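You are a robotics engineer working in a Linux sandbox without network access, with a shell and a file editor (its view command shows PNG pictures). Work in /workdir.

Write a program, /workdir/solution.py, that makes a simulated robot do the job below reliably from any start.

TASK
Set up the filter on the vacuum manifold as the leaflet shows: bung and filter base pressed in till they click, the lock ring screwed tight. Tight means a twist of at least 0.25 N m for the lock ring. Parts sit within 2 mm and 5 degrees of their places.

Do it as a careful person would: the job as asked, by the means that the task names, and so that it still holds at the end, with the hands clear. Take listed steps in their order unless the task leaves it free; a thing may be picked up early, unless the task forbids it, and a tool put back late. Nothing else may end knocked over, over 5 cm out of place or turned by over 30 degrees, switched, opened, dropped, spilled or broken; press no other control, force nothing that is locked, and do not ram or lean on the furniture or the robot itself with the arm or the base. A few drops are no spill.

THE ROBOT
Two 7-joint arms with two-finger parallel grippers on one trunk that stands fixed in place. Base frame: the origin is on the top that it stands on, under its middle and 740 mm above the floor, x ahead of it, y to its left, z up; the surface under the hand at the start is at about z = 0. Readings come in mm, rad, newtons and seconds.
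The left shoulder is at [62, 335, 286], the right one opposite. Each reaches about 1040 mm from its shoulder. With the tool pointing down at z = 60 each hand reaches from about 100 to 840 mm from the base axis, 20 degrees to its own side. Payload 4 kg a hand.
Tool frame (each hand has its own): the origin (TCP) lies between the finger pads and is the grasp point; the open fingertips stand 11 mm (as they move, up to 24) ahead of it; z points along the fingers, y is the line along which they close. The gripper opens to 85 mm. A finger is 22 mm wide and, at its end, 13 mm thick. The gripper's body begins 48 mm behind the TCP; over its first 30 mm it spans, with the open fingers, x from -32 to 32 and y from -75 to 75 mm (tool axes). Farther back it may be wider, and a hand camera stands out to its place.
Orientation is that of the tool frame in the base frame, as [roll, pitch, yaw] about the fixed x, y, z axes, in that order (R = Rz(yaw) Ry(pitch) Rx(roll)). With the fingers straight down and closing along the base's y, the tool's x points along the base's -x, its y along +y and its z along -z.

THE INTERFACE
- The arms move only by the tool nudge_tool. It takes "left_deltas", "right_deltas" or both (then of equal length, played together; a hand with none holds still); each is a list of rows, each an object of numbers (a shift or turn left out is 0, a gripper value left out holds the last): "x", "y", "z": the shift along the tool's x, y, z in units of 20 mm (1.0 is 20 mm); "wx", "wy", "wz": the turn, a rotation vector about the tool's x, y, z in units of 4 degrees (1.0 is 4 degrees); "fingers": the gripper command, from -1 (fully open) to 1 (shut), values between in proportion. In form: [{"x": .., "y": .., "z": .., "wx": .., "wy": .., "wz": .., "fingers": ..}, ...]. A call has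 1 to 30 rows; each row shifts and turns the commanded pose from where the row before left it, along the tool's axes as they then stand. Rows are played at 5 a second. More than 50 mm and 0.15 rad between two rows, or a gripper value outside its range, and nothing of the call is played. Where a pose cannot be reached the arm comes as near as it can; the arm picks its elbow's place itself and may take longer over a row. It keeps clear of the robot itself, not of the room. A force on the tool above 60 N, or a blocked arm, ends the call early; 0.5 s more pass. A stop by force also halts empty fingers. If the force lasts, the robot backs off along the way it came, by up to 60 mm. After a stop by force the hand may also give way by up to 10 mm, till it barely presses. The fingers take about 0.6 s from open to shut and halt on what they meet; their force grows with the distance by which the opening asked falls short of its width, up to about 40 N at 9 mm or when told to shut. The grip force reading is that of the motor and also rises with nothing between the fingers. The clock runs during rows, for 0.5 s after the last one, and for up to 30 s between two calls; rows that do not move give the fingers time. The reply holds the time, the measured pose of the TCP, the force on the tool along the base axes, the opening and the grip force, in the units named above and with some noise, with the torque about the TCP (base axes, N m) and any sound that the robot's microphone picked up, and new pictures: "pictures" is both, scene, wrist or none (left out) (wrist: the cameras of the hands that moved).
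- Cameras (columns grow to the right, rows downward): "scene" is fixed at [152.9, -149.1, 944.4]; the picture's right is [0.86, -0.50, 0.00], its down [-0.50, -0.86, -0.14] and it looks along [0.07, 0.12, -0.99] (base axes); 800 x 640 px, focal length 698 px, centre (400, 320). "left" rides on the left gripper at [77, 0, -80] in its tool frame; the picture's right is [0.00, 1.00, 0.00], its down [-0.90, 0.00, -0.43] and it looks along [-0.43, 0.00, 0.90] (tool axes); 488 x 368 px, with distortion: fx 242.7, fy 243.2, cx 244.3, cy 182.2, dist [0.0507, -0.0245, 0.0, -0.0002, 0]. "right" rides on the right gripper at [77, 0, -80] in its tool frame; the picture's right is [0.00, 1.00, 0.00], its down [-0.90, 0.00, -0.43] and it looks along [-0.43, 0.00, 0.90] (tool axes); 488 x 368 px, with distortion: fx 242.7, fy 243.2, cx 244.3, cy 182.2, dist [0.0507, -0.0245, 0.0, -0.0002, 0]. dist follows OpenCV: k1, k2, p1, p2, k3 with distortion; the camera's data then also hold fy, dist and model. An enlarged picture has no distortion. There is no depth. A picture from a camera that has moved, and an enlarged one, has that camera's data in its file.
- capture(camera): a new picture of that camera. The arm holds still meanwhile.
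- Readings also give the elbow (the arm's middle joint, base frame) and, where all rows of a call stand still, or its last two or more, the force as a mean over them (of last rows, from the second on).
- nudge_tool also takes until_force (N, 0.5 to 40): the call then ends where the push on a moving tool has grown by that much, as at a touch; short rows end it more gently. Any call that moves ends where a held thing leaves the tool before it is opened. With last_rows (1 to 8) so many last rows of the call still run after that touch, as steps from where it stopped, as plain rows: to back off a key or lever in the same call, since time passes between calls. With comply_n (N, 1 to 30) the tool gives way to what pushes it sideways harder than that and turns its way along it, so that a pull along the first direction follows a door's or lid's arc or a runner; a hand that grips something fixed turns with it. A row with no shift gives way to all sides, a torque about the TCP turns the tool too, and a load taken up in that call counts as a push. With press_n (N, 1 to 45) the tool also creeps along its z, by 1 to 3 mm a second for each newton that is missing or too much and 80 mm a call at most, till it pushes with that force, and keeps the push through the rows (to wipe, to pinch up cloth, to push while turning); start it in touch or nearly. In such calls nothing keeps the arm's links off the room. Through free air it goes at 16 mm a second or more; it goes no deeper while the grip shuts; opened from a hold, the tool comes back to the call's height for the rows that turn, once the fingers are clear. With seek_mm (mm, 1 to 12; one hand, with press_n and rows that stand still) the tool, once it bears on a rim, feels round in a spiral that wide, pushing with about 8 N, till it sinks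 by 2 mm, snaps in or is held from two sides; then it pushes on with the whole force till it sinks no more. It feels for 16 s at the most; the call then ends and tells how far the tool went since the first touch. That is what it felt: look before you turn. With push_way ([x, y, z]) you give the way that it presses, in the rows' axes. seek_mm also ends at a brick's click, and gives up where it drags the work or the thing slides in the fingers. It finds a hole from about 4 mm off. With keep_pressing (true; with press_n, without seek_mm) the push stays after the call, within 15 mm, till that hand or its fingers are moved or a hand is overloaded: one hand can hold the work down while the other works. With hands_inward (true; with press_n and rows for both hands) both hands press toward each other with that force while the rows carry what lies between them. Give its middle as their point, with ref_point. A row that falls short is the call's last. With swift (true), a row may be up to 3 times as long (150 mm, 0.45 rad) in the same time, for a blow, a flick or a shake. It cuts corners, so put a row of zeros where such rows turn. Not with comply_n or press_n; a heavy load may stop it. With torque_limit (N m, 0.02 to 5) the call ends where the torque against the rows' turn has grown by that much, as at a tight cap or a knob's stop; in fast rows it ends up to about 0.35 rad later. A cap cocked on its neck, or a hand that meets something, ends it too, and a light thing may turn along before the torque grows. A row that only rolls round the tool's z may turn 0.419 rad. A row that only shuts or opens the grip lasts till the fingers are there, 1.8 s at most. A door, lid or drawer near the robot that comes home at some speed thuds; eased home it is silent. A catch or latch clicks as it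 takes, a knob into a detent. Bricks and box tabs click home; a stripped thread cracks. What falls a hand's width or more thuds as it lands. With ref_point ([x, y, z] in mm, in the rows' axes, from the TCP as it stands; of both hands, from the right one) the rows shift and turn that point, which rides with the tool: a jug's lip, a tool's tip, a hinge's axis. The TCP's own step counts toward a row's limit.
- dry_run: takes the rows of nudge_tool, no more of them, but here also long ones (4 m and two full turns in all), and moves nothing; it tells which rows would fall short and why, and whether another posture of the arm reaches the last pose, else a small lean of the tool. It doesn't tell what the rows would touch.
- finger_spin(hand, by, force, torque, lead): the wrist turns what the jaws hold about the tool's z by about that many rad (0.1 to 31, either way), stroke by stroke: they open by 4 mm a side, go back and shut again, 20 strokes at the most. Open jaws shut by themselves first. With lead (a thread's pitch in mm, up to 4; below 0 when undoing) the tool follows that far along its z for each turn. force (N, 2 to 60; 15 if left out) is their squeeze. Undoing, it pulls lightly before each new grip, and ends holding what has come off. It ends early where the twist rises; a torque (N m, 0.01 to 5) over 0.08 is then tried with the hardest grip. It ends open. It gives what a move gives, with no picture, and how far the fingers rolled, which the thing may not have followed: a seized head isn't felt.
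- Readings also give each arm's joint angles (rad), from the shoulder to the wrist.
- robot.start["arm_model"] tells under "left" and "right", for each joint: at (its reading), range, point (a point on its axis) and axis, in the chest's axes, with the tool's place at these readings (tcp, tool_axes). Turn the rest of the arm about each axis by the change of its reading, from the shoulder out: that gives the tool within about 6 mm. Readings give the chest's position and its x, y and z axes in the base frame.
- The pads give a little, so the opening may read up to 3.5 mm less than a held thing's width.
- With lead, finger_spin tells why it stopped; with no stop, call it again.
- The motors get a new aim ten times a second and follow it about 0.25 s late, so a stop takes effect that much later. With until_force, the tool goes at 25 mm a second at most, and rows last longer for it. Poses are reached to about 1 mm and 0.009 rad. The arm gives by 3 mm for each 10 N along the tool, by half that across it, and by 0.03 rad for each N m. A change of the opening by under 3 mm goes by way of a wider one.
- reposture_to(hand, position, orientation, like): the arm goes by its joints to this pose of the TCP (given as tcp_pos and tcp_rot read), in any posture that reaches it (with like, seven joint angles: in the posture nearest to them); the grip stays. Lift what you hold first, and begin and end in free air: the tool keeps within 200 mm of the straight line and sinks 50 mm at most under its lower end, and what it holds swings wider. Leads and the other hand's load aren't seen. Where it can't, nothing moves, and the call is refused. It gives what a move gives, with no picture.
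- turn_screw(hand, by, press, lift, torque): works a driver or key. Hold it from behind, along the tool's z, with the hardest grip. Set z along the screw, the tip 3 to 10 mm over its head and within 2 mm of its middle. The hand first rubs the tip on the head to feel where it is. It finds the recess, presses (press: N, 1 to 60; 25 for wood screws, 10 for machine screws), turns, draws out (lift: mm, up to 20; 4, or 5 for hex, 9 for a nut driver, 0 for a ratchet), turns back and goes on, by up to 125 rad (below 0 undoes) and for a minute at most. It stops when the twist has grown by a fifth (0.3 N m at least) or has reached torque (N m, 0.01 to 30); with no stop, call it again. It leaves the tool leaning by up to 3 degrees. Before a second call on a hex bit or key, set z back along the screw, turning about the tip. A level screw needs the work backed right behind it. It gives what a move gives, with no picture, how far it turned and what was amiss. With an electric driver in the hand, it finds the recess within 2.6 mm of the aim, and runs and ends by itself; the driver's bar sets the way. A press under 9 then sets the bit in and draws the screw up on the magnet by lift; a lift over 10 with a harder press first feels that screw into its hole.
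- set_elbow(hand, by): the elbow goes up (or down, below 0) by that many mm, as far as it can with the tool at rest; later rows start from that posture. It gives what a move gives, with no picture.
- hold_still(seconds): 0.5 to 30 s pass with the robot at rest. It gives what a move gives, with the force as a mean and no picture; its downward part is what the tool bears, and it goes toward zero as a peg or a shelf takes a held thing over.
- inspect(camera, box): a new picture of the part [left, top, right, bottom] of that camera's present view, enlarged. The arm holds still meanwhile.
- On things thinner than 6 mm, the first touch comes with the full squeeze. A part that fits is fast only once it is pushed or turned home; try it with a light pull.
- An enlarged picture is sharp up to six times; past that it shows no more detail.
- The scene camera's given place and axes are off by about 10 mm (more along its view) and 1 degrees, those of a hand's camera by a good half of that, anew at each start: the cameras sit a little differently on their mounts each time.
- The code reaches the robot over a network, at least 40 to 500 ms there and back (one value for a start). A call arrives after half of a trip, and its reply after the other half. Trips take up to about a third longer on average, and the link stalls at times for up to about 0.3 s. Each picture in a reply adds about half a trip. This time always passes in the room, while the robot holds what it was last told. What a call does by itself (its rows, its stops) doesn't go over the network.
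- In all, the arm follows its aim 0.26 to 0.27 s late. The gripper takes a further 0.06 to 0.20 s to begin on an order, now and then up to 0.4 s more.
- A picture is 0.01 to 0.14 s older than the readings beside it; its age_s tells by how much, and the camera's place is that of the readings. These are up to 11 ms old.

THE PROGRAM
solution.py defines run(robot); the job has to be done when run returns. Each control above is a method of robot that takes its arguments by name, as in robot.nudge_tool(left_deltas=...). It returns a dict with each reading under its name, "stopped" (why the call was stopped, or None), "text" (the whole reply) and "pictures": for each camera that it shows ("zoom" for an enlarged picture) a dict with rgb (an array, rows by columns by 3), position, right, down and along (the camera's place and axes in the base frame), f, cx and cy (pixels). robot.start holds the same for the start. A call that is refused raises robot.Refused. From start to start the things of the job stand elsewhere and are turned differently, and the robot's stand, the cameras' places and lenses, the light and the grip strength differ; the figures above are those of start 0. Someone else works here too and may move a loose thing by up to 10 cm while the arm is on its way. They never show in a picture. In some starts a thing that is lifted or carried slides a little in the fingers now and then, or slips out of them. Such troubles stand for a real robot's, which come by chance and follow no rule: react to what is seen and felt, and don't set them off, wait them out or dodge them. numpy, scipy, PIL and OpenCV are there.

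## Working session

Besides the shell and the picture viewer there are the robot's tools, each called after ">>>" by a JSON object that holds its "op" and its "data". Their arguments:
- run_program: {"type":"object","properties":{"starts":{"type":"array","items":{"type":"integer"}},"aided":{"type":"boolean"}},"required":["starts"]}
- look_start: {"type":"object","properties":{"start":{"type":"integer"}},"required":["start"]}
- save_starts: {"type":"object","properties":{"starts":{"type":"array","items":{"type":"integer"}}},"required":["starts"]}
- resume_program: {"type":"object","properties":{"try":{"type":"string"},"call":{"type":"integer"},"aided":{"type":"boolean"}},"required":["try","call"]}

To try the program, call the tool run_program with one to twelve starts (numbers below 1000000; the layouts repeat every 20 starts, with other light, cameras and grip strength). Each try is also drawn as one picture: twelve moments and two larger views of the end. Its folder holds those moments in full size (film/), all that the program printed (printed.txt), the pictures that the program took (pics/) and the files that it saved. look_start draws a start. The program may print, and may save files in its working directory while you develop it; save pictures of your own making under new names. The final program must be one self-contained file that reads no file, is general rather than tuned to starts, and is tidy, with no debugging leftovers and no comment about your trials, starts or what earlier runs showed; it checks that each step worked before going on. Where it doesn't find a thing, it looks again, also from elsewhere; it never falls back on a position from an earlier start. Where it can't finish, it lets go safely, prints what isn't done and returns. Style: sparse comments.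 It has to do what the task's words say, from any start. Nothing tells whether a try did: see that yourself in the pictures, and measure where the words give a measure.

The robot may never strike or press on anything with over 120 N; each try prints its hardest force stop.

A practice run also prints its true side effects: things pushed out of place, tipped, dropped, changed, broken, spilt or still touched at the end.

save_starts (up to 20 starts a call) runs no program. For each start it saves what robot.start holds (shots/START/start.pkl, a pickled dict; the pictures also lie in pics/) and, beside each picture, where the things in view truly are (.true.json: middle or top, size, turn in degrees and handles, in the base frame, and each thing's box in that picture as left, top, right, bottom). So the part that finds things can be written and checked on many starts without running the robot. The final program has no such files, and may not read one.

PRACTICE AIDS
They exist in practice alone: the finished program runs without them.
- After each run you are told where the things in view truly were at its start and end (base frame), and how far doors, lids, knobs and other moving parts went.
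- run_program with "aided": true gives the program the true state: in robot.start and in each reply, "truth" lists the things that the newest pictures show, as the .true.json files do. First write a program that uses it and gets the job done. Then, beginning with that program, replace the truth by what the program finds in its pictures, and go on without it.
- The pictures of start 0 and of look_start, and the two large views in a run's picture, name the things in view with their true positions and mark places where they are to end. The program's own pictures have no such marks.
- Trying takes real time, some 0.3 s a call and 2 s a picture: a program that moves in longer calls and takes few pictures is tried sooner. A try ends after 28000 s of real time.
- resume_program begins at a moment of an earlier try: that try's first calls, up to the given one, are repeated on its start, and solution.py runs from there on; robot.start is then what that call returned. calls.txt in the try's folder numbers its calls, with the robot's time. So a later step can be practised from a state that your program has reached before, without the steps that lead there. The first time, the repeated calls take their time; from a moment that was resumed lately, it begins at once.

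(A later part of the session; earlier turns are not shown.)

```bash
cd /workdir && for r in 013_start16 015_start36 016_start36 017_start36 018_start36 019_start36 022_start36 032_start36; do echo "=== $r"; cat runs/$r/printed.txt runs/$r/log.txt 2>/dev/null | grep -B3 -A1 'heard' | cut -c1-150 | head -24; done
```

```text
=== 013_start16
r 3 at [349.7  69.8  91.9] F [0.6, 0.6, 1.3] M [0.02, 0.0, 0.02] o 32.8 []
r 4 at [349.8  69.8  91.8] F [0.4, 0.5, 1.8] M [-0.01, 0.0, -0.01] o 32.8 []
r 5 at [349.8  69.8  91.8] F [-0.2, 0.3, 2.7] M [-0.01, -0.02, 0.02] o 32.8 []
r 6 at [350.2  69.8  90.8] F [-0.4, -0.5, 2.0] M [0.04, 0.06, -0.01] o 32.8 ['heard: snap']
grip -0.3 55.2 0.0 [0.3, -0.5, -0.1] []
--
r 4 at [349.7  70.2 127.3] F [-0.3, 0.4, 1.3] M [0.01, -0.04, -0.01] o 46.7 []
r 5 at [349.6  70.1 127.3] F [-0.2, 0.4, 1.8] M [-0.01, 0.04, 0.02] o 46.7 []
r 6 at [349.6  70.1 127.2] F [-0.5, -0.1, 2.4] M [-0.02, 0.02, 0.02] o 46.7 []
r 7 at [349.5  70.3 126.3] F [-0.1, 1.2, 2.5] M [0.03, -0.03, -0.01] o 46.7 ['heard: snap']
r [349.9  69.9 126.3] at [349.5  70.3 126.3] F [0.1, -0.3, 0.3] M [-0.01, -0.03, 0.01] o 46.7 []
lateral
r 0 at [349.5  70.3 126.3] F [0.1, 0.4, 0.0] M [-0.04, 0.0, 0.02] o 46.7 []
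r 1 at [350.4  70.1 126.5] F [-1.6, 0.8, -2.1] M [0.02, 0.09, 0.03] o 46.7 ['heard: pop']
r [349.9  69.9 126.3] at [350.3  70.2 126.4] F [-1.0, 0.4, -1.1] M [-0.02, 0.05, 0.03] o 46.7 []
=== 015_start36
repo left [330. 450. 350.] dt 3.9 err [-0.2  0.1 -0.2] q [ 0.86 -0.17  1.12  1.78  0.15  1.43  2.59] dq [-0.02  0.   -0.01  0.   -0.01 -0.    0.01] []
repo right [300.  70. 280.] dt 5.4 err [-0.6  0.4 -0.1] q [ 1.03  0.4   0.    1.44 -0.    1.3   1.07] dq [-0.04  0.01 -0.06 -0.01  0.02  0.01 -0.02] [
grip 1 33.3 29.1 [-0.4, 0.0, 0.0] []
r   press at [350.8  68.9  91.4] F [0.7, -2.2, 3.9] M [-0.02, 0.05, -0.03] o 33.3 ['heard: snap']
r   pressed at [350.8  69.   91.4] F [0.1, -1.3, 1.8] M [-0.08, 0.04, -0.03] o 33.3 []
grip -0.3 55.4 0.1 [0.4, 0.4, 0.5] []
grip 1 46.9 28.5 [-0.7, 0.4, 1.0] []
r   press at [350.1  70.  126.3] F [0.3, -0.3, 4.0] M [0.0, -0.02, 0.03] o 46.9 ['heard: snap']
r   pressed at [349.9  69.9 126.3] F [2.2, 0.7, -2.9] M [0.04, -0.05, 0.04] o 46.9 []
grip -0.6 67.6 0.1 [-0.7, -0.1, 0.1] ['heard: pop']
grip 1 30.6 28.2 [0.4, 0.1, 0.4] []
=== 016_start36
right joints allow a turn about the tool's z of: [5.061, -2.793]
chest position: [-0.1, 0.2, 285.8]
chest axes: [[1.0, 0.0, 0.0001], [0.0, 1.0, 0.0], [-0.0001, 0.0, 1.0]]
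r up1 at [350.   69.7 126.3] F [-0.5, 1.1, 2.5] M [0.01, 0.03, -0.02] o 47.1 ['heard: pop']
twist
=== 017_start36
== press 5
r setf at [350.   69.8 126.3] F [-0.7, 0.6, 4.3] M [-0.03, 0.06, -0.02] o 47.1 ['heard: pop']
r set at [350.   69.8 126.2] F [0.3, -0.2, 5.3] M [-0.05, 0.04, -0.01] o 47.1 []
=== 018_start36
r still at [350.1  70.  126.3] F [-0.3, -0.4, 5.2] M [-0.04, 0.08, 0.05] o 47.1 []
[-0.42, -0.63, 4.84]
    [('rubber bung', [350.0, 70.0, 63.0], 0, [48.0, 78.0], -78.0), ('filter base', [350.0, 70.0, 90.0], 0, [54.0, 126.0], -28.0)]
r [349.9  69.9 134. ] at [349.5  69.5 131.2] F [0.3, 0.2, -1.5] M [0.06, 0.02, 0.0] o 47.1 ['heard: pop']
r lifted at [349.5  69.5 131.2] F [0.3, 0.2, -1.5] M [0.06, 0.02, 0.0] o 47.1 ['heard: pop']
    [('rubber bung', [350.0, 70.0, 68.0], 0, [53.0, 83.0], -78.0), ('filter base', [350.0, 69.0, 95.0], 0, [59.0, 131.0], -28.0)]
=== 019_start36
r press at [349.6  69.  151.2] F [0.06, -0.1, 0.1] M [-0.03, -0.01, 0.01] o 26.8 0.0 []
r press at [349.6  69.1 150.8] F [0.0, 0.03, 1.96] M [-0.01, 0.0, -0.02] o 26.8 0.7 []
r press at [349.6  69.1 150.8] F [0.14, -0.09, 2.72] M [-0.01, 0.0, 0.0] o 26.8 0.0 []
r press at [349.8  69.  149.8] F [0.09, -0.12, 3.48] M [-0.01, 0.02, 0.02] o 26.8 0.1 ['heard: snap']
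    [('r disc', [312.0, -151.0, 42.0], 0, [38.0, 46.0], -64.0), ('funnel', [344.0, 217.0, 43.0], 0, [0.0, 85.0], -66.0), ('r bung', [350.0, 70.0, 63.0
--
r 8 at [315.3  69.6 138.2] F [-0.18, -0.05, 0.0] M [-0.03, -0.03, 0.01] o 0.0 23.5 []
r 9 at [315.3  69.6 138.3] F [0.01, 0.1, -0.09] M [0.0, 0.02, -0.03] o 0.0 23.7 []
r 10 at [315.8  69.6 138.4] F [-1.15, -0.28, 0.37] M [-0.01, 0.01, -0.01] o 0.0 23.6 []
r 11 at [315.6  69.4 138.2] F [-0.16, -0.05, 0.08] M [-0.01, -0.01, 0.01] o 0.0 23.7 ['heard: pop']
    [('r disc', [312.0, -151.0, 42.0], 0, [38.0, 46.0], -64.0), ('funnel', [344.0, 217.0, 43.0], 0, [0.0, 85.0], -66.0), ('r bung', [350.0, 70.0, 63.0
=== 022_start36
r at ring at [354.3  64.3 140.9] F [0.7, 0.9, -0.6] M [0.0, 0.0, -0.03] o 75.5 0.2 []
[0.202, 0.993, -0.298, 1.541, -0.812, 1.285, 2.438]
    [('r disc', [350.0, 70.0, 126.0], 0, [122.0, 130.0], -65.0), ('funnel', [350.0, 70.0, 169.0], 0, [126.0, 211.0], -67.0), ('r base', [350.0, 70.0, 
grip -0.2705882352941176 57.4 11.3 [1.5, 0.2, 2.3] ['heard: pop']
r grip at [354.8  64.2 141.4] F [0.91, 0.08, 1.26] M [-0.04, -0.06, 0.0] o 57.4 11.3 ['heard: pop']
r 120 at [353.7  62.5 141.2] F [-0.6, 0.3, 3.3] M [0.0, 0.05, 0.02] o 57.4 11.3 []
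=== 032_start36
r grip at [361.9  49.   80.4] F [0.17, -0.16, 0.13] M [-0.03, 0.0, -0.03] o 33.1 28.4 []
r up at [361.3  49.1  81.9] F [0.8, 0.2, -2.7] M [-0.03, -0.04, -0.03] o 33.1 28.2 []
    [('r bung', [349.0, 70.0, 65.0], 0), ('r base', [349.0, 70.0, 92.0], 0)]
r    press at [361.7  49.3  80.4] F [1.03, 0.61, 0.31] M [0.0, 0.04, -0.05] o 33.1 28.8 ['heard: snap']
    [('r bung', [350.0, 70.0, 63.0], 0), ('r base', [350.0, 70.0, 90.0], 0)]
r [361.15  50.41  84.4 ] at [361.8  49.5  86.4] F [-0.7, -0.4, -2.6] M [-0.07, -0.05, -0.03] o 33.1 28.5 ['heard: pop']
r up at [361.8  49.5  86.4] F [-0.7, -0.4, -2.6] M [-0.07, -0.05, -0.03] o 33.1 28.5 ['heard: pop']
    [('r bung', [350.0, 70.0, 69.0], 0), ('r base', [350.0, 70.0, 97.0], 0)]
r    press at [361.8  49.3  80.5] F [0.22, -0.11, 0.51] M [0.0, 0.05, -0.02] o 33.1 28.5 ['heard: snap']
    [('r bung', [350.0, 70.0, 63.0], 0), ('r base', [350.0, 70.0, 90.0], 0)]
r relax at [361.8  49.3  80.6] F [0.6, 2.1, -7.8] M [-0.06, -0.07, 0.0] o 33.1 27.6 []
r pull at [361.8  49.3  83.1] F [-0.09, 0.01, -2.13] M [-0.04, -0.04, -0.02] o 33.1 29.0 ['heard: pop']
r pull at [361.7  49.2  84.5] F [-0.24, 0.11, -2.0] M [-0.03, -0.05, 0.0] o 33.1 28.6 []
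```

```bash
cd /workdir && grep -n -B8 -A3 'thud\|slipped\|left the tool' runs/036_start20/log.txt | grep -v ' fit \| search ' | cut -c1-200 | head -30; grep -h 'gauge\|fingers .* 0 ->' runs/03[356]*/log.txt | grep -v '> 5[67]\.. .*14[0-9]\.' | cut -c1-140 | head -70
```

```text
185-[116 269s cpu62]   noticed ['stand', 'disc']
186-[116 269s cpu63]   plan right [ 394. -165.   94.] h120 t0 way [94] from q [ 0.83  0.23  0.47  1.82 -0.11  1.12  1.51] 1.0s
188-[123 282s cpu63]   fingers right 0 -> 31.0 43.7 at [ 394.7 -165.7   64.9] F [-0.02 -0.04 -0.21] 0.0s
189-[125 286s cpu63] put_on right
190-[125 286s cpu64]   plan right [350. -30. 198.] h135 t-0 way [198, 198, 198] from q [ 0.75  0.37  0.38  2.   -0.17  0.81  1.82] 1.2s
191:[126 290s cpu64]    ! ['heard: thud', 'stopped in row 10 (right hand): the held thing left the tool; the commanded pose is now the measured one']
192:[126 290s cpu64] FAILED in put_on the disc slipped out of the fingers
193:[126 290s cpu64] === step; stack ['bung', 'base'] ['snap', 'snap', 'pop', 'thud']
194-[126 290s cpu65]   plan right [ 430. -440.  410.] h60 t0 way [410] from q [ 0.99  0.37  0.26  1.77 -0.11  1.01  1.67] 0.6s
195-[127 295s cpu65] take disc
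--
225-[154 349s cpu76]   plan left [338. -73. 176.] h-105 t0 way [176] from q [ 0.67  0.5  -0.34  1.61  0.19  1.06  0.77] 1.0s
232-[156 351s cpu77]   sits disc True [ 0.05 -0.13  0.28] tilt 0.3 1.5s
233:[156 351s cpu77] === step; stack ['bung', 'base', 'disc'] ['snap', 'snap', 'pop', 'thud']
234-[156 351s cpu78]   plan left [430. 440. 410.] h-30 t0 way [410] from q [ 0.77  0.57 -0.31  1.54  0.19  1.05  0.7 ] 0.8s
235-[157 358s cpu78] take funnel
--
271-[185 418s cpu94]      shift [-0.01  0.06  1.49] -> [349.1 -29.8 211.4] [ 0.5  -0.6   2.61] 
272-[186 420s cpu94]   fingers left 59 -> 59.1 0.2 at [349.2 -29.9 210.4] F [ 0.12 -0.02  0.67] 0.0s
273-[187 422s cpu94]   plan left [350. -75. 256.] h-90 t0 way [256] from q [ 0.7   0.42 -0.29  1.51  0.12  1.23  0.57] 0.9s
278-[189 424s cpu95]   sits funnel True [ 0.06  0.21 -0.36] tilt 0.5 1.3s
279:[189 424s cpu95] === step; stack ['bung', 'base', 'disc', 'funnel'] ['snap', 'snap', 'pop', 'thud']
280-[189 424s cpu96]   plan left [430. 440. 410.] h0 t0 way [410] from q [ 0.78  0.52 -0.28  1.36  0.14  1.29  0.51] 0.7s
281-[190 430s cpu96] take ring
--
316-[221 503s cpu106] let_go right
317-[222 505s cpu106]      shift [-0.    0.04  0.  ] -> [350.7 -30.3 166.4] [ 0.25  0.05 -0.09] 
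318-[223 506s cpu106]   fingers right 69 -> 69.3 0.1 at [350.7 -30.3 166.3] F [-0.02 -0.11 -0.44] 0.0s
319-[224 508s cpu107]   plan right [350.  15. 256.] h90 t0 way [256] from q [ 0.95  0.35  0.2   1.76 -0.08  1.03  0.85] 0.6s
323-[226 510s cpu107]   sits ring True [-0.15 -0.03  0.08] tilt 0.1 1.2s
[50 170s cpu69]   fingers right 0 -> 33.6 28.9 at [217.1 109.4  43.1] F [ 0.24 -0.21  0.96] 0.0s
[55 180s cpu72]   gauge bung foot [-0.31 -0.   43.1 ] -> [-3.89  0.09 45.6 ] turned 3.4
[98 282s cpu99]   fingers right 0 -> 46.6 28.9 at [247.    9.9  72.2] F [-0.2   0.02  0.09] 0.0s
[103 292s cpu102]   gauge base foot [ 0.3 -0.  72.2] -> [-1.91  0.03 71.86] turned 3.2
[149 384s cpu114]   fingers left 0 -> 30.7 29.1 at [ 310.9 -150.1   64.4] F [-0.14  0.11 -0.05] 0.0s
[154 394s cpu116]   gauge disc foot [ 0.37 -0.   26.4 ] -> [ 0.37 -0.   26.4 ] turned 0.0
[179 453s cpu131]   fingers right 0 -> 39.4 28.6 at [345.4 217.7  85.8] F [-0.2  -0.22  1.45] 0.0s
[184 463s cpu133]   gauge funnel foot [-0.52 -0.   85.8 ] -> [-1.53  0.07 85.88] turned 0.6
[211 517s cpu139]   fingers right 0 -> 57.4 28.7 at [428.8  13.1  34.2] F [-0.31 -0.04  0.06] 0.0s
[216 528s cpu141]   gauge ring foot [-0.3  0.  34.2] -> [-0.84  0.07 34.76] turned 1.0
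[248 620s cpu158]   fingers left 0 -> 45.9 28.9 at [350.9  70.7  93.2] F [ 0.09  0.11 -0.09] 0.0s
[257 658s cpu172]   fingers right 0 -> 46.2 28.6 at [350.2  70.4  93.2] F [ 0.17 -0.21  0.02] 0.0s
[266 700s cpu190]   fingers left 0 -> 45.9 28.6 at [350.   69.7  92.1] F [-0.05  0.09  0.05] 0.0s
[275 740s cpu208]   fingers left 0 -> 45.9 28.9 at [350.4  70.   92.9] F [-0.09 -0.14  0.18] 0.0s
[284 780s cpu225]   fingers left 0 -> 45.8 28.7 at [350.   70.3  92.8] F [ 0.03 -0.02  0.08] 0.0s
[293 820s cpu243]   fingers left 0 -> 46.0 28.2 at [350.   69.8  92.2] F [ 0.31 -0.04 -0.24] 0.0s
[302 860s cpu261]   fingers left 0 -> 45.9 28.7 at [350.7  69.6  93.5] F [-0.18 -0.27  0.23] 0.0s
[311 898s cpu276]   fingers left 0 -> 45.7 28.9 at [350.2  70.3  93.4] F [ 0.03 -0.13  0.48] 0.0s
[320 939s cpu295]   fingers left 0 -> 46.1 28.7 at [350.5  70.5  93.1] F [-0.04  0.45  1.81] 0.0s
[329 977s cpu311]   fingers left 0 -> 46.0 28.8 at [349.8  70.2  93.5] F [-0.02  0.19  0.23] 0.0s
[48 191s cpu102]   fingers right 0 -> 34.0 43.8 at [422.3  -3.3  42.1] F [-0.04  0.07  0.14] 0.0s
[53 202s cpu105]   gauge bung foot [-0.67 -0.   42.1 ] -> [-0.66  0.09 43.26] turned 0.0
[83 274s cpu122]   fingers left 0 -> 46.8 44.0 at [ 297.3 -253.9   72.5] F [0.26 0.21 0.1 ] 0.0s
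[88 283s cpu124]   gauge base foot [ 0.01  0.   72.5 ] -> [ 0.    0.16 72.19] turned 0.0
[133 366s cpu132]   fingers right 0 -> 47.1 43.5 at [351.7 -28.7 128.5] F [-0.1  -0.17  0.2 ] 0.0s
[138 373s cpu133]   gauge base foot [-0.81  0.   72.47] -> [-0.81  0.06 73.95] turned 0.0
[221 535s cpu134]   gauge base foot [-0.81  0.06 73.95] -> [-0.81 -0.29 73.82] turned 0.0
[303 694s cpu135]   gauge base foot [-0.81 -0.29 73.82] -> [-0.81 -0.18 73.62] turned 0.0
[396 862s cpu136]   gauge base foot [-0.81 -0.18 73.62] -> [-0.81 -0.2  73.71] turned 0.0
[400 874s cpu138]   gauge base foot [-0.81 -0.2  73.71] -> [-0.83 -0.33 73.98] turned 0.0
[48 191s cpu97]   fingers right 0 -> 33.0 28.8 at [208.4 183.3  43.4] F [-0.04  0.09  0.  ] 0.0s
[53 200s cpu99]   gauge bung foot [-0.68  0.   43.4 ] -> [-0.69  0.47 42.89] turned 0.0
[90 319s cpu147]   fingers right 0 -> 46.4 28.4 at [273.1 -28.4  37. ] F [-0.17 -0.11  0.03] 0.0s
[95 331s cpu149]   gauge base foot [-47.36  -0.    43.53] -> [-47.37   0.24  41.69] turned 0.0
[48 129s cpu39]   fingers right 0 -> 34.0 43.9 at [422.3  -3.   42.1] F [-0.02  0.01 -0.03] 0.0s
[53 140s cpu41]   gauge bung foot [-0.14 -0.   42.1 ] -> [-0.59 -0.08 42.31] turned 0.1
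[87 212s cpu53]   fingers left 0 -> 46.9 43.5 at [ 297.2 -255.8   72.1] F [ 0.05 -0.13  0.12] 0.0s
[92 220s cpu54]   gauge base foot [ 0.18 -0.   72.1 ] -> [ 0.86  0.12 71.25] turned 0.1
[123 282s cpu63]   fingers right 0 -> 31.0 43.7 at [ 394.7 -165.7   64.9] F [-0.02 -0.04 -0.21] 0.0s
[137 318s cpu73]   fingers left 0 -> 30.8 44.0 at [481.4 203.6  27.7] F [ 0.09 -0.06  0.03] 0.0s
[142 328s cpu75]   gauge disc foot [-0.65  0.   27.7 ] -> [-0.45  0.11 27.03] turned 0.2
[167 387s cpu92]   fingers left 0 -> 38.6 43.7 at [373.7 174.9  85.3] F [ 0.17 -0.07  0.  ] 0.0s
[172 396s cpu93]   gauge funnel foot [ 0.31  0.   85.3 ] -> [ 0.56  0.02 84.92] turned 0.1
[200 455s cpu104]   fingers right 0 -> 56.6 43.4 at [220.2  43.4  34.3] F [-0.34 -0.04  0.05] 0.0s
[205 465s cpu106]   gauge ring foot [ 0.24 -0.   34.3 ] -> [ 0.79 -0.04 34.48] turned 0.3
[233 533s cpu110]   fingers left 0 -> 46.8 43.6 at [354.7 -20.5  89.6] F [ 0.02  0.13 -0.02] 0.0s
[434 966s cpu119]   fingers left 0 -> 33.2 43.9 at [356.3  -6.1  79.8] F [-0.17  0.16  0.12] 0.0s
[50 150s cpu61]   fingers right 0 -> 33.8 38.1 at [262.  192.2  42.6] F [-0.06  0.12  0.04] 0.0s
[55 158s cpu63]   gauge bung foot [-0.37  0.   42.6 ] -> [-0.43 -0.02 42.74] turned 0.2
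[83 214s cpu75]   fingers right 0 -> 46.7 38.5 at [ 347.2 -102.8   71.5] F [-0.05  0.11  0.08] 0.0s
[88 222s cpu76]   gauge base foot [ 0.13 -0.   71.5 ] -> [ 0.46 -0.02 70.81] turned 0.1
[123 290s cpu86]   fingers left 0 -> 30.9 38.9 at [ 203.  -232.6   65. ] F [ 0.09  0.15 -0.01] 0.0s
[128 299s cpu88]   gauge disc foot [ 0.25  0.   27.  ] -> [ 0.45 -0.1  26.69] turned 0.1
[157 366s cpu109]   fingers right 0 -> 38.9 39.1 at [ 54.7 109.3  85.5] F [0.   0.03 0.01] 0.0s
[162 375s cpu111]   gauge funnel foot [-0.25 -0.   85.5 ] -> [-0.54 -0.03 88.52] turned 0.3
[189 427s cpu122]   fingers left 0 -> 56.7 38.7 at [346.6  43.4  35.3] F [0.   0.18 0.38] 0.0s
[194 436s cpu124]   gauge ring foot [-0.29 -0.   35.3 ] -> [-0.27 -0.13 35.11] turned 0.3
[310 688s cpu126]   gauge ring foot [-0.27 -0.13 35.11] -> [-0.27 -0.13 35.11] turned 0.0
[431 946s cpu128]   gauge ring foot [-0.27 -0.13 35.11] -> [-0.27 -0.13 35.11] turned 0.0
[533 1163s cpu129]   gauge ring foot [-0.27 -0.13 35.11] -> [-0.27 -0.13 35.11] turned 0.0
[536 1172s cpu133]   gauge ring foot [-0.27 -0.13 35.11] -> [-0.27 -0.13 35.11] turned 0.0
[539 1176s cpu135]   gauge ring foot [-0.27 -0.13 35.11] -> [-0.27 -0.13 35.11] turned 0.0
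[542 1181s cpu137]   gauge ring foot [-0.27 -0.13 35.11] -> [-0.27 -0.13 35.11] turned 0.0
[545 1185s cpu139]   gauge ring foot [-0.27 -0.13 35.11] -> [-0.27 -0.13 35.11] turned 0.0
[548 1189s cpu141]   gauge ring foot [-0.27 -0.13 35.11] -> [-0.27 -0.13 35.11] turned 0.0
[551 1194s cpu143]   gauge ring foot [-0.27 -0.13 35.11] -> [-0.27 -0.13 35.11] turned 0.0
[554 1198s cpu145]   gauge ring foot [-0.27 -0.13 35.11] -> [-0.27 -0.13 35.11] turned 0.0
[557 1202s cpu147]   gauge ring foot [-0.27 -0.13 35.11] -> [-0.27 -0.13 35.11] turned 0.0
[48 136s cpu40]   fingers right 0 -> 33.1 28.6 at [207.9 182.8  43. ] F [-0.1   0.1   0.13] 0.0s
[53 144s cpu41]   gauge bung foot [ 0.34  0.   43.  ] -> [-0.37  0.03 43.49] turned 0.2
```

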